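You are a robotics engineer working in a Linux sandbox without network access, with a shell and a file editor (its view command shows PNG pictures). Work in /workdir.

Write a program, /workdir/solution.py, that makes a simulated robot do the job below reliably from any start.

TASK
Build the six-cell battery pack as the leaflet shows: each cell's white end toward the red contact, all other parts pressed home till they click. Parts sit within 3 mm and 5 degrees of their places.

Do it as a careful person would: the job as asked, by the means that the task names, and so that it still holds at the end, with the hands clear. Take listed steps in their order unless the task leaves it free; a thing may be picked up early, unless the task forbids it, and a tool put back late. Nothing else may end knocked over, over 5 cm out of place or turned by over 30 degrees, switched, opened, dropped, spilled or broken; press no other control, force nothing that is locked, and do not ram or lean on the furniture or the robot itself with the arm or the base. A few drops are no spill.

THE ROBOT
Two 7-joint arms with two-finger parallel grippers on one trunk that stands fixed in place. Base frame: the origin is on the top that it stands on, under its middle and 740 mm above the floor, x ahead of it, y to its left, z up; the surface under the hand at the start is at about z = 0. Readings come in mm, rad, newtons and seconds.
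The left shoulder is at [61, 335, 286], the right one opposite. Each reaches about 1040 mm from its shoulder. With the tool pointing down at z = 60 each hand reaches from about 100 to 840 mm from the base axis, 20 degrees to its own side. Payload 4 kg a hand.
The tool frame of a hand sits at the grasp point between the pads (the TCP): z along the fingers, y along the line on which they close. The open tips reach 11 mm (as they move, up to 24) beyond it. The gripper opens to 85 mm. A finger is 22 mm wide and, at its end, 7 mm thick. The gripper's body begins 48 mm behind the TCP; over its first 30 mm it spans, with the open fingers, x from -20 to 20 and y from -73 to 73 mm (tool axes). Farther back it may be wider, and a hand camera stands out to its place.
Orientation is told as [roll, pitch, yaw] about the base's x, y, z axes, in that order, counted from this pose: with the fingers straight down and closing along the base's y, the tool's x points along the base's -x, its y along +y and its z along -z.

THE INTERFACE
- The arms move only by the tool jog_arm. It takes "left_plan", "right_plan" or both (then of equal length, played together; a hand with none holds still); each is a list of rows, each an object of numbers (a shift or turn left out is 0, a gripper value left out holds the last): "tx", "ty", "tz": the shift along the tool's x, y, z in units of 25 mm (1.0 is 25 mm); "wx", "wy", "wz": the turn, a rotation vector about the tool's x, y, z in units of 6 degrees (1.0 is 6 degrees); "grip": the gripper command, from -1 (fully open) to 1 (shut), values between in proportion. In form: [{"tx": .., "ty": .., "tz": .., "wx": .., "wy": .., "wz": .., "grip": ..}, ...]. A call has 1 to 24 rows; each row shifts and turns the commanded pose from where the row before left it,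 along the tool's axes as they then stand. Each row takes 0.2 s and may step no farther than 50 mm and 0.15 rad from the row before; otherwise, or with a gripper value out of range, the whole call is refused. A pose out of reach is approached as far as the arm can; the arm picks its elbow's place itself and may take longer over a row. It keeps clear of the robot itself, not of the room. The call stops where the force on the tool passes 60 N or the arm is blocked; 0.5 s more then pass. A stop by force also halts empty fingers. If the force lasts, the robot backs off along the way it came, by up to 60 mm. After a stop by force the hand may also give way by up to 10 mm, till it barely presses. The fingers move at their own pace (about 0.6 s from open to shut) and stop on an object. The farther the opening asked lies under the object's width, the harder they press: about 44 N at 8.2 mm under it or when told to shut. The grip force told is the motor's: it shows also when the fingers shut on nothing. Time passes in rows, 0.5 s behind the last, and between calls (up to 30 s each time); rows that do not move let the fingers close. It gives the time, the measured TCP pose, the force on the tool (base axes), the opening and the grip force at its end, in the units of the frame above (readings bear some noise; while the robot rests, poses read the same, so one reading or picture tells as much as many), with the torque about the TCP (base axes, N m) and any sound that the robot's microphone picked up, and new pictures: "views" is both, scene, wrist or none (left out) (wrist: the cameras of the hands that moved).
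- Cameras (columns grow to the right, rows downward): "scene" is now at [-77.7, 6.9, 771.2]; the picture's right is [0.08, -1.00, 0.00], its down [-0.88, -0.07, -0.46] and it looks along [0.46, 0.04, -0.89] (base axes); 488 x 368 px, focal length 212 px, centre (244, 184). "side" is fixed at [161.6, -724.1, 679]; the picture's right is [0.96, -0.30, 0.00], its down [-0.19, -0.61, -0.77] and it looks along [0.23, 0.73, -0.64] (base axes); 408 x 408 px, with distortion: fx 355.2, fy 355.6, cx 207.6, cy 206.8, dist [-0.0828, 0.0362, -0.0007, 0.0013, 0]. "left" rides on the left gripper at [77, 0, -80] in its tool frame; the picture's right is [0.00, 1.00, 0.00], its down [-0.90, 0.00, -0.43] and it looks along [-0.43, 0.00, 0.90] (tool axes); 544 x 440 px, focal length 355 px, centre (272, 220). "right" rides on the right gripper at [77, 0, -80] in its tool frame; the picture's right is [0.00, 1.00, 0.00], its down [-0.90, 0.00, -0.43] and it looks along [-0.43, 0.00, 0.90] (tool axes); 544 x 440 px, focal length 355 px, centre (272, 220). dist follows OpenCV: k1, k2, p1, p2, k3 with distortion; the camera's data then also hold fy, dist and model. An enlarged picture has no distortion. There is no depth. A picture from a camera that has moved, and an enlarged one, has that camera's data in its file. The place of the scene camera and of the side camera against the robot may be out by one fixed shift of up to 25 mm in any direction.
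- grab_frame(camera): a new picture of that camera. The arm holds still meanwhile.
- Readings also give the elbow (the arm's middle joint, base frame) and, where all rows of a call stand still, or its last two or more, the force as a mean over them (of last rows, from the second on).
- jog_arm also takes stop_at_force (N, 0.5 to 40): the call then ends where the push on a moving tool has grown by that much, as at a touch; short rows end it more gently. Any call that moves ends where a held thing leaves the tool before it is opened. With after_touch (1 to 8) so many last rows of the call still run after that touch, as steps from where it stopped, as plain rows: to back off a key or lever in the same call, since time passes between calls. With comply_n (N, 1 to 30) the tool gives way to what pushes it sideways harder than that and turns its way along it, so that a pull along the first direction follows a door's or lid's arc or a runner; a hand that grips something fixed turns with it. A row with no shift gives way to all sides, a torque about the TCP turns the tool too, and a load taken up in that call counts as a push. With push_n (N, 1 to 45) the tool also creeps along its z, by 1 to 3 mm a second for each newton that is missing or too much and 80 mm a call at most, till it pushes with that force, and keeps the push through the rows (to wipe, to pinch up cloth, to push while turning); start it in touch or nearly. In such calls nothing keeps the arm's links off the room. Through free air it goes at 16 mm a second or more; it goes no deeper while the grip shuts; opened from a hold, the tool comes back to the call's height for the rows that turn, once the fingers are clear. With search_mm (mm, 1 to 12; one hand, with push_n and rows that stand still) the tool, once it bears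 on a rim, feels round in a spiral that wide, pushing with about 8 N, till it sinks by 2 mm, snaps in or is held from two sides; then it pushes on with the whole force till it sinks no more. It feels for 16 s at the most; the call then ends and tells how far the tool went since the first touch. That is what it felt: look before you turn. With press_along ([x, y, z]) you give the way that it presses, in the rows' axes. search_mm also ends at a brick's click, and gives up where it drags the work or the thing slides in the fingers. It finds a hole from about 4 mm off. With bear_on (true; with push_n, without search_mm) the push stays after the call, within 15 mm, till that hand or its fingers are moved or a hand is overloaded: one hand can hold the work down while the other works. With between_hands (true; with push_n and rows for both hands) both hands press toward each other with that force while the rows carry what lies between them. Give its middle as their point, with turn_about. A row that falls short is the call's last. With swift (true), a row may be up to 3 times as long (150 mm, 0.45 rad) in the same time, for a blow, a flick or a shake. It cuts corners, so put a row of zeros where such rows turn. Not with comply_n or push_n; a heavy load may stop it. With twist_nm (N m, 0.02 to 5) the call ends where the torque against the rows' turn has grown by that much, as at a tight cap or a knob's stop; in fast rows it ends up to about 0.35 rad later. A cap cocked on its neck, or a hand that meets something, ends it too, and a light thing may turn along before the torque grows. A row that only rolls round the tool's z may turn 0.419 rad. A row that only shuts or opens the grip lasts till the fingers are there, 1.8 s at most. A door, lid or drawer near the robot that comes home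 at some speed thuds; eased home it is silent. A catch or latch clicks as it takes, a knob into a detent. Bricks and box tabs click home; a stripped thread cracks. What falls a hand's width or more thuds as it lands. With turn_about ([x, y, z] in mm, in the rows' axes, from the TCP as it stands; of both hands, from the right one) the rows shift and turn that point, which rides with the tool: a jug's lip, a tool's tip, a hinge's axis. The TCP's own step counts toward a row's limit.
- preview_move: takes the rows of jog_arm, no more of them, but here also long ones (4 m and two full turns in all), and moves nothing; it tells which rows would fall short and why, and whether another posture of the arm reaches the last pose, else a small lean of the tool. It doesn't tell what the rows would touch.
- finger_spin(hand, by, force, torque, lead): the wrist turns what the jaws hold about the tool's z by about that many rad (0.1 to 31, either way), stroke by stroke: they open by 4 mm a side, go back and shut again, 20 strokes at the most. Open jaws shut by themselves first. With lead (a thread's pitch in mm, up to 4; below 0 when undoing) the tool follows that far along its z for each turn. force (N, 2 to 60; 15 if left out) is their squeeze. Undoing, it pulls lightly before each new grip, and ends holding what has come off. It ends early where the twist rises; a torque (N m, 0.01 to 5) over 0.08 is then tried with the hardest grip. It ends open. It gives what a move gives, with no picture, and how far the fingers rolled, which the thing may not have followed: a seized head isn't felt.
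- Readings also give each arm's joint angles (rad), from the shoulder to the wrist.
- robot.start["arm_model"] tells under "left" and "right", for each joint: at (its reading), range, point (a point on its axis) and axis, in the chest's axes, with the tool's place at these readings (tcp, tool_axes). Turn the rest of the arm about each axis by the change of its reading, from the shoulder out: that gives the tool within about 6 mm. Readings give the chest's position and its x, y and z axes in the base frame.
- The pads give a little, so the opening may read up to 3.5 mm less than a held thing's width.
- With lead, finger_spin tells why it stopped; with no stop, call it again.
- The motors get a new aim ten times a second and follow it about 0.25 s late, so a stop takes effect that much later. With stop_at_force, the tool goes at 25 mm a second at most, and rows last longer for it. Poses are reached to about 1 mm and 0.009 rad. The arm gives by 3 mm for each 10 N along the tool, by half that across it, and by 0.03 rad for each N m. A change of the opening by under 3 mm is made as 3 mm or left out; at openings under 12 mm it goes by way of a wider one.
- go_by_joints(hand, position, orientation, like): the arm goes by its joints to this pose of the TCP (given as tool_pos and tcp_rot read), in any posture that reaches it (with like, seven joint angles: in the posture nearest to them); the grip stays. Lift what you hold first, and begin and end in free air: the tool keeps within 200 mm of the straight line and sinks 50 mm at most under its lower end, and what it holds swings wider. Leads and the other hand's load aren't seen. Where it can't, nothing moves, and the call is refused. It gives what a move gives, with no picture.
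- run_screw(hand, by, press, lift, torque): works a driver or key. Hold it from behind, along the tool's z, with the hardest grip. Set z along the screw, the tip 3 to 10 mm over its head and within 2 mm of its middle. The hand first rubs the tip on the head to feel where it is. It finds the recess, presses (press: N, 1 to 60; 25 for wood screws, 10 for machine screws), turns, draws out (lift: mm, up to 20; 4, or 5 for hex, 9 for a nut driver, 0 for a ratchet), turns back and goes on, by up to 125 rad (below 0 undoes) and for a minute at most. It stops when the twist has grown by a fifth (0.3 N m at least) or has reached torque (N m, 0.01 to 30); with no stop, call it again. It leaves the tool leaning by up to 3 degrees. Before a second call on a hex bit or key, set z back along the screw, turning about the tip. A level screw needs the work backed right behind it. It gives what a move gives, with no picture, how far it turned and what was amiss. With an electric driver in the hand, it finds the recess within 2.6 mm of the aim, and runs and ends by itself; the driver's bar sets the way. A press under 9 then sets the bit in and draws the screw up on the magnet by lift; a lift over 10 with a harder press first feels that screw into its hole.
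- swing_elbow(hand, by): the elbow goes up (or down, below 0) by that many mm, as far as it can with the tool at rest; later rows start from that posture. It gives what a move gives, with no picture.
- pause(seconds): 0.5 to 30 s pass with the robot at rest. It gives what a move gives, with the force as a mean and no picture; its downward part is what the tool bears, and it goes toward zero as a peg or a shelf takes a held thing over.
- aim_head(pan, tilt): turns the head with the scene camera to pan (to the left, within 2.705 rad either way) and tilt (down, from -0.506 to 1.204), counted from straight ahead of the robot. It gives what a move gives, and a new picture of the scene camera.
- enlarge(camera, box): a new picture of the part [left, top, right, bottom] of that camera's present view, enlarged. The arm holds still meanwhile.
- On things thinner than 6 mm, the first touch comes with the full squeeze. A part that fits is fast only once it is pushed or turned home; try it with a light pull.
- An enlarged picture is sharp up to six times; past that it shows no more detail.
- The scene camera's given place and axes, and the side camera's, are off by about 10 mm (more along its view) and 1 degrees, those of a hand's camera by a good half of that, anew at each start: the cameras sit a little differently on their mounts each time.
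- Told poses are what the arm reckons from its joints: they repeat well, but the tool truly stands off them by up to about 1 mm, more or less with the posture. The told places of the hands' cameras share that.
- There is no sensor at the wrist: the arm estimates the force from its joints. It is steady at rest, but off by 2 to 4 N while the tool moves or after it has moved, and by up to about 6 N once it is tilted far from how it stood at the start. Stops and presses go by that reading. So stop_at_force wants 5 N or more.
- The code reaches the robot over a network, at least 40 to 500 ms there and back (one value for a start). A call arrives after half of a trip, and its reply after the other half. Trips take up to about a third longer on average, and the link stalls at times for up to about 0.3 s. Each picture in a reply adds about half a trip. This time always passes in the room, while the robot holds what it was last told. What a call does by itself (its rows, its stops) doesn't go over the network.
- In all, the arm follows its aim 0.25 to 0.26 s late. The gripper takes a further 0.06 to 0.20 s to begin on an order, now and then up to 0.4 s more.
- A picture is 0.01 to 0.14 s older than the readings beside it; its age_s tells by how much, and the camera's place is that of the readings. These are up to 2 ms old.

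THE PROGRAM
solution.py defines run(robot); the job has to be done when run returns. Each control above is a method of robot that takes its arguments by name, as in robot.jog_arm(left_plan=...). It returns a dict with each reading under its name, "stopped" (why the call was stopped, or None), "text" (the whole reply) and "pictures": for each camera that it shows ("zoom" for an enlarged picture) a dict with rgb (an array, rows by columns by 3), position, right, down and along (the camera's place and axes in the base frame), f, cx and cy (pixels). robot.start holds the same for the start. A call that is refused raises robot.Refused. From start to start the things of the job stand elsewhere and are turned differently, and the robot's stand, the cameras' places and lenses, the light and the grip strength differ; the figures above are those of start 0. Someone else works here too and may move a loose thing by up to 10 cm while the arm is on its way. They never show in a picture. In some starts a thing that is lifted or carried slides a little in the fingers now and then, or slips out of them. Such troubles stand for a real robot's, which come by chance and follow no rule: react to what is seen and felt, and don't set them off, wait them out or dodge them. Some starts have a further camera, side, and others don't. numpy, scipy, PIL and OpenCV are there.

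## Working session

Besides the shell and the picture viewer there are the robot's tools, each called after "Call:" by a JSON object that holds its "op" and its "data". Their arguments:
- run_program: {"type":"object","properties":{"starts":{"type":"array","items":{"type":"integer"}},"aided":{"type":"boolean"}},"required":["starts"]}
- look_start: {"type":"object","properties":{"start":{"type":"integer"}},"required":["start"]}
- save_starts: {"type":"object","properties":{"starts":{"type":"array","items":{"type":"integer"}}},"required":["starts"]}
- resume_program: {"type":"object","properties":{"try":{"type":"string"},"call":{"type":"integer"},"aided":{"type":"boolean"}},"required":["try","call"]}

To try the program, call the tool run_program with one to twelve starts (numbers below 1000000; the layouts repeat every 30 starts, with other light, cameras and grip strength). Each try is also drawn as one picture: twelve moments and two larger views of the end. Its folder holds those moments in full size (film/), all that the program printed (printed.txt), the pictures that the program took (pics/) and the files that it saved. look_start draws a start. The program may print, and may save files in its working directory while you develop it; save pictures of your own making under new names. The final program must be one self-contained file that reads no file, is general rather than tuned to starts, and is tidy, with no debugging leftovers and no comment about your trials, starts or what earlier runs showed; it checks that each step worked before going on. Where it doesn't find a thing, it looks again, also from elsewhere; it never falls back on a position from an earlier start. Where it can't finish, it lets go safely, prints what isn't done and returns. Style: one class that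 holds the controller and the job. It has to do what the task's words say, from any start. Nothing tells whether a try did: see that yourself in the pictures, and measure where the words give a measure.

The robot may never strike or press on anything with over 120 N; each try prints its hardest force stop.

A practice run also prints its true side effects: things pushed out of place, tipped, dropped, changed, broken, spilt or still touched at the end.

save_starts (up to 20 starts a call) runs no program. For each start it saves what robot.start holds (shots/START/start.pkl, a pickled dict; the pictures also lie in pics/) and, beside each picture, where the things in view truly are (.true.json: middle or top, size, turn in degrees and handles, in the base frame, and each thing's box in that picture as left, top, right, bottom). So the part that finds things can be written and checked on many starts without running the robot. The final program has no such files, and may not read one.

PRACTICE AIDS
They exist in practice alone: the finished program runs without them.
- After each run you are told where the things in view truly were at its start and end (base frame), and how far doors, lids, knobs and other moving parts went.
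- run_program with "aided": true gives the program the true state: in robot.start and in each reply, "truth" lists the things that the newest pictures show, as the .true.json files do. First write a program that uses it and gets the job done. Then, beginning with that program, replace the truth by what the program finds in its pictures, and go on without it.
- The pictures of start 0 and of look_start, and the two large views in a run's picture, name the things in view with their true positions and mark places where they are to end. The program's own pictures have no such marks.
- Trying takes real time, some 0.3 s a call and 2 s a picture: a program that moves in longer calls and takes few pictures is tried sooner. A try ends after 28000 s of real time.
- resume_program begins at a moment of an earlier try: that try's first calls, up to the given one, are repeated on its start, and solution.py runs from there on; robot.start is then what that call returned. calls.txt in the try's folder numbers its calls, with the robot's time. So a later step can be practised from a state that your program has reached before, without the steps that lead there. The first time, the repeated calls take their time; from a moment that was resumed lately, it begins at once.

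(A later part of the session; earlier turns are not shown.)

```bash
cd /workdir && wc -l src/*.py && cat src/f_job.py
```

```text
   250 src/a_geo.py
   195 src/b_things.py
   175 src/c_see.py
   272 src/c_tint.py
   123 src/d_arm.py
   162 src/e_plan.py
   827 src/f_job.py
  2004 total


# --------------------------------------------------------------------------
# The job
# --------------------------------------------------------------------------

# x, y and yaw of the left and the right hand, and their opening, for each look over the bench
SURVEY = (((400, 260, 20), (420, -380, 30), 85), ((370, 360, 90), (400, -150, 60), 60),
          ((290, 330, 180), (260, -130, 180), 40), ((260, 90, 190), (330, -380, 180), 20),
          ((400, 210, 270), (380, -300, 270), 85))
CLEAR_HEIGHT = 320
PARKING = {"left": (280, 500, CLEAR_HEIGHT), "right": (280, -500, CLEAR_HEIGHT)}
FIXTURES = (TRAY, RAIL, LEAFLET, BLOCK, RACK, HOLDER)
STOCK = ((TRAY, 1), (RAIL, 1), (LEAFLET, 1), (LID, 1), (CELL, 6), (BLOCK, 1), (RACK, 1), (HOLDER, 1), (BOARD, 1),
         (RED_BRIDGE, 1), (BLUE_BRIDGE, 1), (WHITE_BRIDGE, 2), (FUSE, 1), (SWITCH, 1), (PIN, 2))
TOUCH = 8
PUSHES = (18, 30, 45)
CELL_DROP = 4.0
SEATED = 1.4


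class PackBuilder:
    """Builds the pack. A grip is the pose of the tool in the frame of the thing that it takes."""

    def __init__(self, robot):
        self.robot, self.now, self.troubles = robot, robot.start, (Mishap, robot.Refused)
        self.lens = {hand: make_view(robot.start["pictures"][hand]) for hand in HANDS}
        self.mount, self.mat = {hand: inv(self.pose(hand)) @ self.lens[hand].pose for hand in HANDS}, {}
        self.things, self.keep_out, self.border = [], solids_of(TRUNK.shape, np.eye(4)), None
        self.held = dict.fromkeys(HANDS)
        self.aim = {hand: self.pose(hand) for hand in HANDS}
        self.clicks = self.setbacks = self.refusals = 0
        self.random, self.shunned = np.random.default_rng(0), []

    # ---- what is where

    def pose(self, hand):
        axes = Rotation.from_euler("xyz", self.now[hand + "_tcp_rot"]).as_matrix()
        return frame(axes * (-1, 1, -1), self.now[hand + "_tool_pos"])

    def angles(self, hand):
        return np.array(self.now[hand + "_joint angles"])

    def opening(self, hand):
        return max(round(2 * self.now[hand + "_opening"]) / 2, 0.0)

    def holder(self, part):
        return next((hand for hand, hold in self.held.items() if hold and hold.part is part), None)

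    def held_pose(self, hand):
        return self.pose(hand) @ inv(self.held[hand].grip)

    def the(self, sort):
        return next(thing for thing in self.things if thing.sort is sort)

    def lying(self, but=None):
        return [thing for thing in self.things if thing is not but and not thing.lost and not self.holder(thing)]

    def solids(self, but=None):
        return self.keep_out + [solid for thing in self.lying(but) for solid in solids_of(thing.sort.shape, thing.pose)]

    def in_hand(self, hand):
        """The hand and what it holds, as shapes with their poses."""
        hold = self.held[hand]
        return [(hand_shape(self.opening(hand)), self.pose(hand))] + (
            [(hold.part.sort.shape, self.held_pose(hand))] if hold else [])

    def screens(self, thing, place):
        """The other things that may hide this one near a place."""
        others = [(other.sort.shape, other.pose) for other in self.lying(thing) if other.sort is not LEAFLET]
        others += [self.in_hand(hand)[1] for hand, hold in self.held.items() if hold and hold.part is not thing]
        return [(form, pose) for form, pose in others
                if np.linalg.norm(apply(pose, form.middle) - place) < form.radius + min(thing.sort.shape.radius, 110) + 30]

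    def slots(self, sort):
        """Where a thing stands if it is in a holder of its own."""
        holders = [thing for thing in self.lying() if thing.sort is HOLDER and sort is BOARD]
        return [holder.pose @ shift(BOARD.heights[1] * Z) @ spin(Z, 90) for holder in holders]

    def on_bench(self, places):
        return (depth_in(self.border, places) > 10) & (places[:, 0] > 0) & (np.hypot(places[:, 0], places[:, 1]) > 75)

    # ---- moving

    def listen(self, reply):
        self.clicks += any(line.startswith("heard") and ("snap" in line or "click" in line)
                           for line in reply["text"].lower().splitlines())

    def heed(self, reply):
        """Take in the readings after a move: what clicked, and whether the fingers still hold their parts."""
        self.now = reply
        self.listen(reply)
        for hand, hold in self.held.items():
            if hold and self.opening(hand) < max(hold.opening - 3, 1.5):
                hold.part.pose, hold.part.lost = self.held_pose(hand), True
                self.held[hand] = None
                raise Mishap("it slipped out of the fingers")

    def jog(self, hand, goals, stride=12.0, **options):
        """Go in straight lines through the goals; tells whether nothing stopped the hand."""
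        distance, angle = apart(self.aim[hand], self.pose(hand))
        path = [self.aim[hand] if distance < 1.5 and angle < 0.8 else self.pose(hand)]
        for goal in goals:
            path += glide(path[-1], goal, stride, stride / 100)
        rows, self.aim[hand] = as_rows(path), path[-1]
        for first in range(0, len(rows), 24):
            self.heed(self.robot.jog_arm(**{hand + "_plan": rows[first:first + 24]}, **options))
            if self.now["stopped"]:
                return False
        return True

    def set_opening(self, hand, opening):
        self.heed(self.robot.jog_arm(**{hand + "_plan": [{"grip": grip_value(opening)}]}))

    def route(self, hand, goal):
        """A way to the goal, as joint angles, that keeps clear of everything: low with a load, else quick."""
        start, end, hold = self.angles(hand), posture(hand, goal)[0], self.held[hand]
        solids = self.solids() + [solid for shown in self.in_hand(OTHER[hand]) for solid in solids_of(*shown)]
        loads = [(hand_shape(self.opening(hand)), np.eye(4))]
        loads += [(hold.part.sort.shape, inv(hold.grip))] if hold else []

        def gaps(poses):
            return np.min([np.minimum(room(form, poses @ place, solids, 20), headroom(form, poses @ place) - 15)
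                           for form, place in loads], axis=0)
        ends = tool_poses(hand, np.array([start, end]))
        tightest = gaps(ends) - 2

        def clear(poses):
            wanted = (tightest + 0.1 * np.linalg.norm(poses[:, None, :3, 3] - ends[:, :3, 3], axis=2)).min(axis=1)
            return np.all(gaps(poses) >= np.minimum(wanted, 18))

        def free(*way):
            poses = np.vstack([sweep(hand, *leg) for leg in zip(way, way[1:])])
            return np.abs(poses[:, 1:3, 3]).max() < 640 and clear(poses[2::5]) and clear(poses)
        usual = [*(low_ways(hand, start, end) if hold else []), *raised_ways(start, end)]
        way = next((way for way in usual if free(*way)), None) if self.refusals < 2 else None
        way = roaming_way(start, end, free, self.random) if way is None else way
        if way is None:
            raise Mishap("there is no free way for the arm")
        return way[1:]

    def hop(self, hand, angles, pose=None, halvings=4):
        """Turn the joints straight to these angles; what the robot won't do at once is done in halves."""
        pose = tool_poses(hand, angles[None])[0] if pose is None else pose
        try:
            self.heed(self.robot.go_by_joints(
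                hand=hand, position=pose[:3, 3].tolist(), like=angles.tolist(),
                orientation=Rotation.from_matrix(pose[:3, :3] * (-1, 1, -1)).as_euler("xyz").tolist()))
        except self.robot.Refused:
            if not halvings:
                self.refusals += 1
                self.shunned.append(pose)
                raise
            self.hop(hand, (self.angles(hand) + angles) / 2, None, halvings - 1)
            self.hop(hand, angles, pose, halvings - 1)
        self.aim[hand] = pose
        if apart(self.pose(hand), pose)[0] > 6:
            raise Mishap("the arm did not get to its goal")

    def travel(self, hand, goal, opening=None):
        """Go a long way through free air, with the fingers as narrow as they are at either end."""
        if opening is not None and opening < self.opening(hand) - 2:
            self.set_opening(hand, opening)
        *stops, end = self.route(hand, goal)
        for angles in stops:
            self.hop(hand, angles)
        self.hop(hand, end, goal)
        self.refusals = 0
        if opening is not None and opening > self.opening(hand) + 2:
            self.set_opening(hand, opening)

    def effort(self, hand, poses):
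        """The cost of going to each pose: the arm's strain there, and how far its joints have to turn."""
        angles, costs = posture(hand, poses)
        return costs + 0.5 * np.abs(angles - self.angles(hand)).max(axis=-1)

    def park(self, hand):
        if np.linalg.norm(self.pose(hand)[:3, 3] - PARKING[hand]) > 30:
            poses = np.array([downward(PARKING[hand], yaw) for yaw in range(0, 360, 20)])
            self.travel(hand, poses[np.argmin(self.effort(hand, poses))])

    def creep(self, hand, *goals, stride=4.0):
        """Go slowly through near goals; tells whether nothing was touched."""
        return self.jog(hand, goals, stride, stop_at_force=TOUCH)

    def withdraw(self, hand, way):
        """Move off straight, also when a push has left the arm's aim deeper than the tool."""
        goal = shift(way) @ self.pose(hand)
        for _ in range(4):
            self.jog(hand, [goal])
            if apart(self.pose(hand), goal)[0] < 6:
                return

    def push(self, hand, force, **options):
        """Press straight down. The arm gives outward under a load, so it is driven a little toward its shoulder."""
        pose = self.pose(hand)
        way = unit((SHOULDER[hand] - pose[:3, 3]) * (1, 1, 0) / 1200 * (not options) - Z)
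        self.heed(self.robot.jog_arm(**{hand + "_plan": [{"tz": 0.0}] * 6}, push_n=force,
                                     press_along=(way @ pose[:3, :3]).tolist(), **options))

    # ---- looking

    def view_of(self, hand, picture):
        view = make_view(picture)
        view.hand, view.opening, view.tool = hand, self.opening(hand), self.pose(hand)
        view.pose, view.screens = view.tool @ self.mount[hand], [(fingers_shape(view.opening), view.tool)]
        return view

    def paint(self, view):
        label(view, self.mat[view.hand], [apply(pose, piece) for form, pose in view.screens for piece in form.solids])
        return view

    def settle(self):
        self.heed(self.robot.pause(seconds=0.5))

    def look(self, hand, points, margin=8):
        """A new picture of the hand's camera, enlarged to the points and `margin` mm round them."""
        self.settle()
        lens = self.lens[hand]
        lens.pose = self.pose(hand) @ self.mount[hand]
        pixels = np.clip(project(lens, points), 0, lens.size)
        spread = np.ptp(pixels, axis=0) + 2 * margin * pixels_per_mm(lens, points.mean(axis=0))
        half = lens.size / 2 * np.clip((spread / lens.size).max(), 1 / 6, 1)
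        centre = np.clip((pixels.min(axis=0) + pixels.max(axis=0)) / 2, half, lens.size - half)
        reply = self.robot.enlarge(camera=hand, box=[round(c) for c in (*(centre - half), *(centre + half))])
        self.listen(reply)
        view, other = self.view_of(hand, *reply["pictures"].values()), OTHER[hand]
        if apart(self.pose(other), view.tool)[0] < 150:
            view.screens.append((fingers_shape(self.opening(other)), self.pose(other)))
        return self.paint(view)

    def survey(self, turn_by=0):
        """Pictures of the whole bench, from above everything on it."""
        for hand in HANDS:
            if self.pose(hand)[2, 3] < CLEAR_HEIGHT - 5:
                self.jog(hand, [above(self.pose(hand), CLEAR_HEIGHT - self.pose(hand)[2, 3])], 40)
        views = []
        for *places, opening in SURVEY:
            for hand, (x, y, yaw) in zip(HANDS, places):
                self.travel(hand, downward((x, y, CLEAR_HEIGHT), yaw + turn_by), opening)
                self.settle()
                views.append(self.view_of(hand, self.robot.grab_frame(camera=hand)["pictures"][hand]))
        return views

    def fit_mount(self, hand, views, landmarks, reaches, slack):
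        """Correct where a camera sits on its hand, by the finger pads and by things whose places are known."""
        forms, frames = [], []
        for view in (view for view in views if view.hand == hand):
            shown = [pads_shape(view.opening)] + [moved(thing.sort.shape, inv(view.tool) @ thing.pose)
                                                  for thing in landmarks if showing([view], thing.sort.shape, thing.pose)]
            forms += shown
            frames += [Record(**{**vars(view), "pose": self.mount[hand], "screens": []})] * len(shown)
        self.mount[hand] = inv(fit(forms, np.eye(4), frames, reaches, slack)[0]) @ self.mount[hand]
        for view in views:
            view.pose = view.tool @ self.mount[view.hand]

    def calibrate(self, views):
        for hand in HANDS:
            own = [view for view in views if view.hand == hand]
            self.mat[hand] = mat_tint(own)
            pads, _ = max((find_pads(Record(**{**vars(view), "pose": self.mount[hand], "screens": []}))
                           for view in own if 30 < view.opening < 70), key=lambda found: found[1])
            self.mount[hand] = inv(pads) @ self.mount[hand]
            self.fit_mount(hand, views, [], (1, 0.7, 0.5, 0.4), (3, 3, 3, 0.02, 0.02, 0.02))
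        self.take_stock(views, ((TRAY, 1), (LID, 1), (BLOCK, 1)))
        for reaches in ((5, 4, 3), (3, 2), (3, 2), (2, 1.5), (1.5, 1), (1, 1)):
            for thing in self.lying():
                thing.pose, _ = fit(thing.sort.shape, thing.pose, showing(views, thing.sort.shape, thing.pose),
                                    reaches, (3, 3, 1e-3, 1e-5, 1e-5, 0.02))
            for hand in HANDS:
                self.fit_mount(hand, views, self.lying(), np.minimum(reaches, 2), (2, 2, 2, 0.01, 0.01, 0.01))

    def take_stock(self, views, stock):
        """Find the things in the survey's pictures, and mark where the hands must not go."""
        strike_out([self.paint(view) for view in views], TRUNK.shape, np.eye(4))
        self.things, (self.border, far, left) = [], mat_border(views)
        tall = [block((far - 3, far + 300), pm(1200), (0, 1000)), block((430, far), (left - 3, left + 500), (0, 800))]
        for sort, count in stock:
            nearest = self.the(TRAY).pose[0, 3] if sort is LEAFLET and not self.the(TRAY).lost else -np.inf
            found = search(sort, views, lambda places: self.on_bench(places) & (places[:, 0] > nearest),
                           spread_of(sort, len(sort.rests) > 1 or sort is PIN), count + 3)
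            if self.slots(sort) and (not found or likeness(sort, found[0], views) < 0.45):
                found = self.slots(sort)
< truncated lines 293-553 >
...p[:3, 2]
            index = np.flatnonzero((costs < bound) & (apartness < 0.6) & (apartness > -0.75))
            if len(index):
                costs = costs[index] + 2 * gap_cost(hands_room((width, grip), (other_width, grips[index])), least)
                options += [(cost, other_width, other) for cost, other in zip(costs, grips[index])]
        tried = []
        for cost, other_width, other in sorted(options, key=lambda option: option[0]):
            if cost < bound and not any(np.allclose(other[:3, :3], axes) for axes in tried):
                tried.append(other[:3, :3])
                more, place = self.meeting(giver, part, (grip, other), (width, other_width))
                if cost + more < bound:
                    bound = cost + more
                    best = Record(cost=bound, place=place, grip=other, width=other_width, exact=True)
        return best

    def pick_options(self, part, candidates):
        """Those of the candidate grips with which a hand can take the part from where it lies, the best first."""
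        sort, solids, options = part.sort, self.solids(part), []
        floor = apply(part.pose, sort.shape.corners)[:, 2].min()
        floor = floor if floor < 2 else 0
        for pose, width, grips, costs in candidates(sort, part.pose):
            index = np.flatnonzero(tilt(pose @ grips) < 50)
            tools = pose @ grips[index]
            low = np.minimum(*(headroom(hand_shape(w), tools) for w in (width, open_for(width))))
            costs = costs[index] + (tilt(tools) / 22) ** 2 + self.whim(tools) + np.where(low < floor + 0.6, np.inf, 0)
            for hand in HANDS:
                own = costs + np.maximum(strain(hand, tools), strain(hand, behind(tools, 40)))
                best = np.argsort(own)[:1200]
                best = best[np.isfinite(own[best])]
                own[best] += grazing(sort, width, grips[index[best]])
                best = best[np.isfinite(own[best])]
                own = own[best] + gap_cost(gripping_room(width, tools[best], solids), 0.5)
                options += [Record(cost=cost, hand=hand, pose=pose, grip=grip, width=width, exact=candidates is exact_grips)
                            for cost, grip in zip(own, grips[index[best]]) if np.isfinite(cost)]
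        return sorted(options, key=lambda option: option.cost)

    def plan_pick(self, part, seats):
        """The pick that leads on best: straight to the seat, by the other hand, or else to a free spot."""
        options = self.pick_options(part, exact_grips)
        if not options or options[0].cost > ROUGH:
            rough = self.pick_options(part, rough_grips)
            if rough and (not options or rough[0].cost < options[0].cost):
                return rough[0]
        if not options:
            raise Mishap("there is no room to grip it")
        best, bound = options[0], options[0].cost + 22
        if seats is None:
            return best
        for hand, width in {(option.hand, option.width) for option in options}:
            group = [option for option in options if (option.hand, option.width) == (hand, width)]
            costs = self.seating(hand, part, seats, width, np.array([option.grip for option in group]), 0.5)[0]
            for option, cost in zip(group, costs):
                if option.cost + cost < bound:
                    best, bound = option, option.cost + cost
        if bound > options[0].cost + 8:
            takeovers = {hand: self.takeovers(OTHER[hand], part, seats) for hand in HANDS}
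            for option in (option for option in options if option.cost + 5 < bound):
                plan = self.plan_handover(option.hand, part, option.width, option.grip, takeovers[option.hand],
                                          1.2, bound - option.cost - 5)
                if plan:
                    best, bound = option, option.cost + plan.cost + 5
        return best

    def plan_put_down(self, hand):
        """A tool pose that lays the held part on a free spot within reach of both hands."""
        hold = self.held[hand]
        form, solids, fingers = hold.part.sort.shape, self.solids(), hand_shape(open_for(hold.width))
        rests = hold.part.sort.rests + ([spin(Y, -90)] if hold.part.sort is PIN else [])
        lean = min((rest @ hold.grip for rest in rests), key=tilt)
        if tilt(lean) > 35:
            lean = turn(swing(lean[:3, 2], -Z) * (1 - 35 / tilt(lean))) @ lean
        lean = shift(-apply(lean @ inv(hold.grip), form.middle)) @ lean
        lean = above(lean, -min(headroom(form, lean @ inv(hold.grip)), headroom(fingers, lean)))
        options = grid(range(200, 520, 30), range(-330, 360, 30), range(0, 360, 30))
        options = options[self.on_bench(options * (1, 1, 0))]
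        tools = stack(np.radians(options[:, 2:]) * Z, options * (1, 1, 0)) @ lean
        centres = stack(0 * options, options * (1, 1, 0)) @ downward(30 * Z)
        costs = self.effort(hand, tools) + self.whim(tools) + sum(
            ramp(np.abs(span_of(each, centres)[1] - 480), 100, 260).clip(0, 8) for each in HANDS)
        index = np.flatnonzero(np.isfinite(costs))
        gaps = room(form, tools[index] @ inv(hold.grip), solids, 40)
        costs = costs[index] + ramp(gaps, 40, 6) * 2
        for k in np.argsort(costs)[:100]:
            if np.isfinite(costs[k]) and gripping_room(hold.width, tools[index[k], None], solids)[0] > 2.9:
                return tools[index[k]]
        raise Mishap("there is no free spot to lay it on")

    # ---- handling

    def take(self, hand, part, pose, plan):
        """From just before the part: go in and shut the fingers on it."""
        goal, width = pose @ plan.grip, plan.width
        self.creep(hand, behind(goal, 25), goal)
        if apart(self.pose(hand), goal)[0] < 2.5:
            grip = inv(pose) @ self.pose(hand)
            self.set_opening(hand, 0)
            if max(width - 3.5 if plan.exact else 0, 2) <= self.opening(hand) <= width + 1.5:
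                self.held[hand] = Record(part=part, grip=grip, width=width, opening=self.opening(hand), sure=False,
                                         setbacks=self.setbacks)
                self.held[hand].view = self.look_at_hold(hand)
                return
            self.set_opening(hand, max(open_for(width), self.opening(hand) + 6))
        else:
            self.shunned.append(goal)
        self.withdraw(hand, -40 * goal[:3, 2])
        raise Mishap("the fingers did not get hold of it")

    def let_go(self, hand):
        hold, pose = self.held[hand], self.pose(hand)
        hold.part.pose, self.held[hand] = self.held_pose(hand), None
        self.set_opening(hand, open_for(hold.width))
        self.withdraw(hand, -45 * pose[:3, 2])

    def pick(self, part, seats):
        plan = self.plan_pick(part, seats)
        self.park(OTHER[plan.hand])
        self.travel(plan.hand, behind(plan.pose @ plan.grip, 40), open_for(plan.width))
        pose = self.refit(plan.hand, part, plan.pose)
        self.take(plan.hand, part, pose, plan)
        self.withdraw(plan.hand, 45 * Z)
        if seats is not None and plan.exact:
            self.measure_hold(plan.hand)

    def hand_over(self, giver, plan):
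        taker, hold = OTHER[giver], self.held[giver]
        self.park(taker)
        self.travel(giver, plan.place @ hold.grip)
        self.travel(taker, behind(self.held_pose(giver) @ plan.grip, 45), open_for(plan.width))
        self.measure_hold(giver)
        if hands_room((hold.width, hold.grip), (plan.width, plan.grip[None]))[0] < 0.2:
            raise Mishap("it has slid in the fingers")
        pose = self.refit(taker, hold.part, self.held_pose(giver))
        self.take(taker, hold.part, pose, plan)
        self.let_go(giver)
        self.park(giver)
        self.measure_hold(taker)

    def put_down(self, hand):
        part, goal = self.held[hand].part, self.plan_put_down(hand)
        self.park(OTHER[hand])
        self.travel(hand, above(goal, 40))
        self.creep(hand, goal, stride=3)
        self.let_go(hand)
        part.pose = canonical(part.sort, part.pose)

    def lookout(self, hand, expected):
        """Where a hand stands to see a seat: over it, or beside it if the held part would hide the tray."""
        hold, aside = self.held[hand], 75 * (self.held[hand].part.sort is LID)
        poses = np.array([above(expected @ shift(0, side * aside, 0) @ hold.grip, 32) for side in (1, -1)])
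        return poses[np.argmin(strain(hand, poses) - room(hand_shape(hold.width), poses, self.solids(), 20))]

    def insert(self, hand, seat):
        """Bring the held part down into its seat, push till it clicks, and let go."""
        hold, part = self.held[hand], self.held[hand].part
        expected, heights = self.the(TRAY).pose @ seat, np.arange(30.0)
        tight = room(part.sort.shape, np.array([above(expected, h) for h in heights]), self.solids(), 3) < 1.5
        entry = heights[tight].max(initial=5)
        self.park(OTHER[hand])
        self.travel(hand, self.lookout(hand, expected))
        self.measure_hold(hand)
        if not np.isfinite(self.seating(hand, part, seat[None], hold.width, hold.grip[None], -4)[0][0]):
            raise Mishap("it has slid in the fingers")
        goal, part.seat = self.sight_seat(hand, part, seat)[0] @ hold.grip, seat
        if self.creep(hand, above(goal, 28), above(goal, entry + 2)):
            self.creep(hand, above(goal, -0.5 if part.sort.clicks else CELL_DROP), stride=2)

        def short():
            return self.pose(hand)[2, 3] - goal[2, 3]
        if short() > max(entry - 5, 4.5):
            self.push(hand, 12, search_mm=3)
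        if short() > max(entry - 5, 4.5):
            self.withdraw(hand, 35 * Z)
            raise Mishap("it caught on the rim of its seat")
        for force in PUSHES[:2 + self.setbacks]:
            if part.sort.clicks and not self.clicks:
                self.push(hand, force)
        self.let_go(hand)

    def offset_from(self, hand, part, seat):
        """Look at a part that is in or on its seat: the seat as seen, and how far the part is off (mm and degrees)."""
        target, view = self.sight_seat(hand, part, seat)
        slack = (1, 1, 3, *[min(0.08, 3 / part.sort.shape.radius)] * 3)
        pose, support = best_fit(part.sort, [above(target, height) for height in (0, 4, 8)], [view], slack,
                                 self.screens(part, target[:3, 3]))
        if support < 0.25:
            part.lost = True
            raise Mishap("it is not in its seat")
        part.pose = self.the(TRAY).pose @ seat @ inv(target) @ pose
        return target, *apart(target, pose)

    def press(self, hand, part, pose, top):
        """Press on a place of a part with the shut fingers; gives how high it then stands over its due pose."""
        place, yaw = apply(pose, top) + tip_reach(0) * Z, np.degrees(np.arctan2(pose[1, 0], pose[0, 0]))
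        tools = np.array([downward(place, yaw + angle) for angle in (0, 90, 180, 270)])
        goal = tools[np.argmin(self.effort(hand, tools) - room(hand_shape(0), above(tools, 3), self.solids(part), 3))]
        self.travel(hand, above(goal, 25), 0)
        self.creep(hand, above(goal, -1), stride=3)
        for force in PUSHES if part.sort.clicks else (10, 25):
            self.push(hand, force)
            height = self.pose(hand)[2, 3] - goal[2, 3]
            if self.clicks if part.sort.clicks else height < SEATED:
                break
        self.withdraw(hand, 45 * Z)
        return height

    def finish(self, hand, part, seat):
        """Press home a part that was put into its seat and hasn't clicked; tells whether it is home then."""
        target, distance, angle = self.offset_from(hand, part, seat)
        target[2, 3] = seat[2, 3]
        if distance < 10 and angle < 12:
            for top in part.sort.tops:
                height = self.press(hand, part, target, top)
                if self.clicks if part.sort.clicks else -4 < height < SEATED:
                    return True
        raise Mishap("it did not go home")

    def advance(self, part, seats):
        """Take a part one step toward its seat; tells whether it is home."""
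        if not self.holder(part):
            self.pick(part, seats if self.examine(part) else None)
        hand = self.holder(part)
        hold = self.held[hand]
        if hold.sure and self.setbacks < hold.setbacks + 2:
            cost, seat = (value[0] for value in self.seating(hand, part, seats, hold.width, hold.grip[None], -2.5))
            if np.isfinite(cost):
                self.insert(hand, seats[seat])
                return part.sort.clicks and self.clicks or self.finish(hand, part, seats[seat])
            plan = self.plan_handover(hand, part, hold.width, hold.grip, self.takeovers(OTHER[hand], part, seats), 0.8)
            if plan:
                self.hand_over(hand, plan)
                return False
        self.put_down(hand)
        return False

    def mount_part(self, sort, seats):
        """Bring a part of this kind into its seat; tells whether that worked."""
        part = min((thing for thing in self.things if thing.sort is sort and not thing.home), key=lambda thing: thing.lost)
        self.setbacks, self.clicks, self.shunned, part.seat = 0, 0, [], seats[0]
        for _ in range(14):
            try:
                part.home = self.advance(part, seats)
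            except self.troubles as mishap:
                print(f"{sort.name}: {mishap}")
                self.setbacks += 1
                part.home = sort.clicks and self.clicks and not self.holder(part)
            if part.home:
                part.pose, part.lost = self.the(TRAY).pose @ part.seat, False
                return True
        return False

    def find_bench(self):
        views = [self.view_of(hand, self.robot.start["pictures"][hand]) for hand in HANDS]
        for turn_by in (0, 45):
            views += self.survey(turn_by)
            self.calibrate(views)
            self.take_stock(views, STOCK)
            if not any(self.the(sort).lost for sort in FIXTURES):
                break
        tray = self.the(TRAY)
        if not tray.lost:
            tray.pose, _ = fit(TRAY.shape, tray.pose, showing(views, TRAY.shape, tray.pose), (4, 3, 2, 1.5, 1, 1),
                               (3, 3, 1e-3, 1e-5, 1e-5, 0.02))
        return not tray.lost

    def clear_away(self):
        for hand in HANDS:
            try:
                if self.held[hand]:
                    self.put_down(hand)
                self.park(hand)
            except self.troubles as mishap:
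                print(f"{hand} hand: {mishap}")

    def run(self):
        steps = leaflet_steps()
        if self.find_bench():
            while steps and self.mount_part(*steps[0]):
                print(f"{steps.pop(0)[0].name}: in place")
        self.clear_away()
        print("Not done: " + ", ".join(sort.name for sort, _ in steps) if steps else "The pack is built.")


def run(robot):
    PackBuilder(robot).run()
```

```bash
cd /workdir && sed -n 290,556p src/f_job.py
```

```text
            if sort is RAIL and not self.the(RAIL).lost and not self.the(TRAY).lost:
                rail = max((self.the(RAIL).pose @ half for half in HALF_TURN),
                           key=lambda pose: pose[:3, 1] @ (pose[:3, 3] - self.the(TRAY).pose[:3, 3]))
                self.border = np.vstack([self.border, np.array([0, 1, 0, 0]) @ inv(rail)])
                tall += [apply(rail, block(pm(272), (near, 500), (0, top))) for near, top in ((35, 120), (170, 275))]
        self.keep_out = solids_of(TRUNK.shape, np.eye(4)) + solids_of(bulk(tall), np.eye(4))

    def viewpoint(self, part, views, distance, hands=HANDS):
        """The hand and the pose that show most of what the views have not shown of a part."""
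        form, middle = part.sort.shape, apply(part.pose, part.sort.shape.middle)
        spots, normals = apply(part.pose, form.spots[:200]), form.normals[:200] @ part.pose[:3, :3].T
        screens, solids = self.screens(part, middle), self.solids()

        def facing(eye):
            hidden = np.any([screened(*screen, spots, eye) for screen in screens], axis=0)
            return np.maximum(np.sum(normals * unit(eye - spots), axis=1), 0) * ~hidden

        def framed(tool_pose):
            lens = Record(**{**vars(self.lens["left"]), "pose": tool_pose @ MOUNT})
            return in_picture(lens, project(lens, spots)) & ~screened(fingers_shape(85), tool_pose, spots, lens.pose[:3, 3])
        eyes = [view.pose[:3, 3] for view in views]
        known = np.max([facing(view.pose[:3, 3]) * framed(view.tool) for view in views] + [np.zeros(len(spots))], axis=0)
        poses, costs = [], []
        for yaw, slant in itertools.product(range(0, 360, 20), (25, 42) if distance < 250 else (12, 28)):
            eye = apply(shift(middle) @ spin(Z, yaw) @ spin(Y, -slant), distance * Z)
            gain = np.maximum(facing(eye) - known, 0)
            for pitch in (pitch for pitch in (-15, 0, 15) if 10 <= slant + pitch <= 43):
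                poses.append(downward(eye, yaw, pitch) @ shift(-MOUNT[:3, 3]))
                seen = framed(poses[-1])
                costs.append(9 * any(np.linalg.norm(eye - other) < 0.4 * distance for other in eyes)
                             - 40 * np.mean(gain * seen) - 10 * np.mean(seen) + abs(pitch) / 20)
        poses = np.array(poses)
        gaps = np.min([np.minimum(room(hand_shape(width), poses, solids, 15), headroom(hand_shape(width), poses) - 10)
                       for width in (13, 85)], axis=0)
        costs = {hand: costs + ramp(gaps, 15, 6) + self.effort(hand, poses) + self.whim(poses) for hand in hands}
        hand = min(hands, key=lambda hand: costs[hand].min())
        if np.isfinite(costs[hand].min()):
            return hand, poses[np.argmin(costs[hand])]
        if distance > 420:
            raise Mishap("there is no place to look at it from")
        return self.viewpoint(part, views, distance + 70)

    def look_at(self, part, views, distance, margin):
        hand, pose = self.viewpoint(part, views, distance, [views[-1].hand] if views else HANDS)
        self.park(OTHER[hand])
        self.travel(hand, pose, 85)
        return self.look(hand, apply(part.pose, part.sort.shape.corners), margin)

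    def whereabouts(self, part):
        """Poses that a part may have: the last one known, or its seat if it fell from just over that; then what
        new pictures show round there or anywhere."""
        sort = Record(**{**vars(part.sort), "rests": LYING + UPRIGHT + [spin(X, 180)], "heights": (0, 12, 24)})
        last, seat = part.pose, self.the(TRAY).pose @ part.seat
        if not part.lost:
            yield last
        elif last is not None and apart(last, seat)[0] < 50:
            yield seat
        for turn_by in (None, 0, 45)[last is None:]:
            part.pose, part.lost, views = last, True, []
            if turn_by is None:
                part.pose = above(last, 10 - apply(last, sort.shape.middle)[2])
                with contextlib.suppress(*self.troubles):
                    while len(views) < 3:
                        views.append(self.look_at(part, views, 330, 400))
            else:
                self.park("left"), self.park("right")
                views = [self.paint(view) for view in self.survey(turn_by + 10 * self.setbacks)]
            strike_out(views, TRUNK.shape, np.eye(4))
            for thing in self.lying(part):
                strike_out(views, thing.sort.shape, thing.pose)
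            found = search(sort, views, self.on_bench, spread_of(sort, True), 4) if views else []
            yield from [pose for pose in found[:3] if likeness(sort, pose, views) > (0.3 if turn_by is None else 0.1)]

    def locate(self, part, views):
        """Fit a part to close views, resting level if they allow it; tells whether they bear it out."""
        sort, form, fits = part.sort, part.sort.shape, []
        screens = self.screens(part, apply(part.pose, form.middle))
        for start in (part.pose, *climb(form, np.array([part.pose] * 3), views, spread_of(sort, True))[:2]):
            for guise in sort.guises:
                fits.append(fit_together(sort, canonical(sort, start) @ guise, views, (4, 4, 4, 0.2, 0.2, 0.2), screens))
        resting = [(pose, 1e-3) for pose in self.slots(sort)] + [(above(self.the(TRAY).pose @ part.seat, 2), 3)]
        for start in (part.pose, max(fits, key=lambda found: found.merit).pose):
            for guise, height in itertools.product(sort.guises, sort.heights):
                level = canonical(sort, start, 8) @ guise
                drop = apply(level, form.corners)[:, 2].min() - height
                if abs(drop) < 6 and np.abs(level[2, :3]).max() > 0.99999:
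                    resting.append((above(level, -drop), 1e-3))
        for pose, play in resting:
            if apart(pose, part.pose)[0] < 30:
                fits.append(fit_together(sort, pose, views, (4, 4, play, 1e-5, 1e-5, 0.2), screens))
                fits[-1].merit += 0.08
        best = max(fits, key=lambda found: found.merit)
        if not borne_out(sort, best.pose, best.support, best.views):
            return False
        part.pose, views[:] = best.pose, best.views
        self.relate(part, views)
        part.pose = canonical(sort, part.pose)
        return True

    def relate(self, part, views):
        """Make the poses of a part and of the things close by agree, as the same views show them."""
        gaps = {thing: room(part.sort.shape, part.pose, solids_of(thing.sort.shape, thing.pose), 20)[0]
                for thing in self.lying(part) if thing.sort is not LEAFLET and not thing.home}
        near, anchored = sorted((thing for thing in gaps if gaps[thing] < 20), key=gaps.get), False
        for thing in sorted(near, key=lambda thing: thing.sort not in FIXTURES):
            fixed, screens = thing.sort in FIXTURES, self.screens(thing, part.pose[:3, 3])
            seen, support = fit(thing.sort.shape, thing.pose, views, FINE,
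                                (1.5, 1.5, 0.7, 1e-5, 1e-5, 1e-5 if fixed else 0.02), screens)
            if support > 0.5 and not fixed:
                thing.pose = seen
            elif support > 0.5 and not anchored:
                anchored = True
                for shown in (part, *views):
                    shown.pose = thing.pose @ inv(seen) @ shown.pose

    def examine(self, part):
        """Get the exact pose of a loose part; tells whether it is known which of its sides is the top."""
        distance = max(165, 2.2 * part.sort.shape.radius)
        for part.pose in self.whereabouts(part):
            part.lost, views = False, []
            with contextlib.suppress(*self.troubles):
                while len(views) < 2:
                    views.append(self.look_at(part, views, distance, 20))
                if self.locate(part, views):
                    break
        else:
            part.lost = True
            raise Mishap("it is nowhere to be seen")
        while part.sort in (FUSE, SWITCH):
            screens = self.screens(part, part.pose[:3, 3])
            seen = fit_together(part.sort, part.pose, views, (0.1, 0.1, 0.1, 0.02, 0.02, 0.02), screens)
            side = contact_side(seen.pose, seen.views, screens)
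            if side is not None:
                part.pose = part.pose @ side
                break
            if len(views) == 4:
                return False
            views.append(self.look_at(part, views, distance, 20))
        return True

    def refit(self, hand, part, pose):
        """Where this hand's camera sees a part that should be at about this pose. One picture says little of
        depth: that comes from the level that the part lies on, or from the hand that holds it."""
        form, middle = part.sort.shape, apply(pose, part.sort.shape.middle)
        view, screens = self.look(hand, apply(pose, form.corners), 10), self.screens(part, middle)
        basis, turns = ((line_of_sight(view, middle), (0.02, 0.02, 0.02)) if self.holder(part) else
                        (np.eye(3), (0.004, 0.004, 0.04)))
        starts = [pose, *nudged(form, pose, view, screens, 6, basis)]
        found, support = best_fit(part.sort, starts, [view], (2, 2, 0.15, *turns), screens, basis)
        if not borne_out(part.sort, found, support, [view]):
            raise Mishap("it is not where it was")
        return found

    def look_at_hold(self, hand):
        return self.look(hand, apply(self.held_pose(hand), self.held[hand].part.sort.shape.corners))

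    def measure_hold(self, hand):
        """See how the part sits in the fingers, unless that is known and it hasn't slid."""
        hold, view = self.held[hand], self.look_at_hold(hand)
        sort, form = hold.part.sort, hold.part.sort.shape
        slide = slide_between(form, hold.grip, hold.view, view)
        if hold.sure and slide is not None and abs(slide) < 0.6:
            return
        start, swivel = view.tool @ shift(0, 0, slide or 0) @ inv(hold.grip), min(0.3, 8 / form.radius)
        axes = line_of_sight(view, apply(start, form.middle))
        slack = 3, 0.5, 0.1 + (3 if slide is None else abs(slide) / 4), 0.02, swivel / 2, 0.02
        pose, support = best_fit(sort, [start, *nudged(form, start, view, (), 2.4, axes)], [view], slack, basis=axes)
        if slide is None or support < 0.5:
            starts = climb(form, np.array([start] * 2), [view], np.array([4, 0, slack[2], 0, swivel, 0]), 14, axes)
            pose, support = best_fit(sort, [start, *starts], [view], slack, basis=axes)
        hold.sure = support > 0.3
        if not hold.sure:
            raise Mishap("it is not plain how it sits in the fingers")
        hold.grip, hold.view = inv(pose) @ view.tool, view

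    def guide(self, part):
        """The thing that a part is lined up with, and the tray's frame in that thing's."""
        return (self.the(LID), shift(-22 * Z)) if part.sort is PIN else (self.the(TRAY), np.eye(4))

    def sight_seat(self, hand, part, seat):
        """The pose of a seat as this hand's camera sees it from here, and the picture."""
        guide, tray = self.guide(part)
        expected = guide.pose @ tray @ seat
        view = self.look(hand, apply(expected, part.sort.shape.corners), 25)
        form, screens = guide.sort.shape, self.screens(guide, expected[:3, 3])
        pose, support = max((fit(form, start, [view], FINE, (1.5, 1.5, 1, 0.003, 0.003, 0.006), screens)
                             for start in (guide.pose, *nudged(form, guide.pose, view, screens, 4))),
                            key=lambda found: found[1])
        if support < 0.2:
            raise Mishap("its place can't be made out")
        return pose @ tray @ seat, view

    # ---- planning

    def whim(self, poses):
        """A cost that leads to other choices after each setback, and away from poses that the arm did not reach."""
        weights = np.random.default_rng(self.setbacks).normal(size=(3, 4)) * (1.5, 1.5, 1.5, 0.01)
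        costs = min(self.setbacks, 3) * (1 + np.sin(np.sum(poses[:, :3] * weights, axis=(1, 2))))
        return costs + sum(8 * np.exp(-np.square((poses - pose) / (0.6, 0.6, 0.6, 80)).sum(axis=(1, 2)))
                           for pose in self.shunned)

    def seating(self, hand, part, seats, width, grips, least):
        """For each grip, the cost of seating the part with it, and the best seat."""
        tools = above(self.the(TRAY).pose @ seats, 0 if part.sort.clicks else CELL_DROP)[:, None] @ grips
        costs = ramp(tilt(tools), 0, 22)
        if np.isfinite(costs).any():
            costs = costs + strain(hand, tools) + strain(hand, above(tools, 35))
            free = np.isfinite(costs)
            costs[free] += gap_cost(gripping_room(width, tools[free], self.solids(part)), least)
        return costs.min(axis=0), costs.argmin(axis=0)

    def takeovers(self, hand, part, seats):
        """Grips from the top with which a hand could seat the part: widths, grips and costs."""
        options = []
        for faces in part.sort.pinches:
            grips, costs = grips_on(part.sort, faces)
            index = np.flatnonzero(tilt(grips) < 1)
            index = index[grazing(part.sort, faces.width, grips[index]) == 0]
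            costs = costs[index] + self.seating(hand, part, seats, faces.width, grips[index], 0.5)[0]
            order, chosen = [k for k in np.argsort(costs) if np.isfinite(costs[k])], []
            for k in order:
                kinds = [grips[index[j], :3] - grips[index[k], :3] for j in chosen]
                if all(np.abs(d[:, :3]).max() > 1 or abs(d[2, 3]) > 0.4 or np.abs(d[:2, 3]).max() > 6 for d in kinds):
                    chosen.append(k)
            if chosen:
                options.append((faces.width, grips[index[chosen[:24]]], costs[chosen[:24]]))
        return options

    def meeting(self, giver, part, grips, widths):
        """The cost and the pose of the part for a change of hands with these two grips."""
        taker, (given, taken) = OTHER[giver], grips
        up, across = -unit(given[:3, 2] + taken[:3, 2]), unit(taken[:3, 2] - given[:3, 2])
        across = across if taker == "right" else -across
        places, costs = meeting_places()
        poses = places @ inv(frame(np.column_stack([np.cross(across, up), across, up]), part.sort.shape.middle))
        over_tray = np.all(np.abs(apply(inv(self.the(TRAY).pose), places[:, :3, 3])[:, :2]) < (175, 70), axis=1)
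        costs = costs + 2 * over_tray + self.whim(poses) + sum(
            np.maximum(strain(hand, poses @ grip), strain(hand, behind(poses @ grip, 45)))
            for hand, grip in zip((giver, taker), grips))
        best = np.argsort(costs)[:40]
        best = best[np.isfinite(costs[best])]
        solids = self.solids(part)
        loads = [(hand_shape(open_for(width)), behind(grip, back)) for width, grip in zip(widths, grips)
                 for back in (0, 45)] + [(part.sort.shape, np.eye(4))]
        for k in best:
            if all(min(room(form, poses[k] @ place, solids, 16)[0], headroom(form, poses[k] @ place)) > 15
                   for form, place in loads):
                return costs[k], poses[k]
        return np.inf, None

    def plan_handover(self, giver, part, width, grip, takeovers, least, bound=np.inf):
        """The best way, if any costs less than `bound`, to pass on a part that is held with this grip."""
        options, best = [], None
        for other_width, grips, costs in takeovers:
            apartness = grips[:, :3, 2] @ grip[:3, 2]
            index = np.flatnonzero((costs < bound) & (apartness < 0.6) & (apartness > -0.75))
            if len(index):
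                costs = costs[index] + 2 * gap_cost(hands_room((width, grip), (other_width, grips[index])), least)
                options += [(cost, other_width, other) for cost, other in zip(costs, grips[index])]
        tried = []
        for cost, other_width, other in sorted(options, key=lambda option: option[0]):
            if cost < bound and not any(np.allclose(other[:3, :3], axes) for axes in tried):
                tried.append(other[:3, :3])
                more, place = self.meeting(giver, part, (grip, other), (width, other_width))
                if cost + more < bound:
                    bound = cost + more
                    best = Record(cost=bound, place=place, grip=other, width=other_width, exact=True)
```

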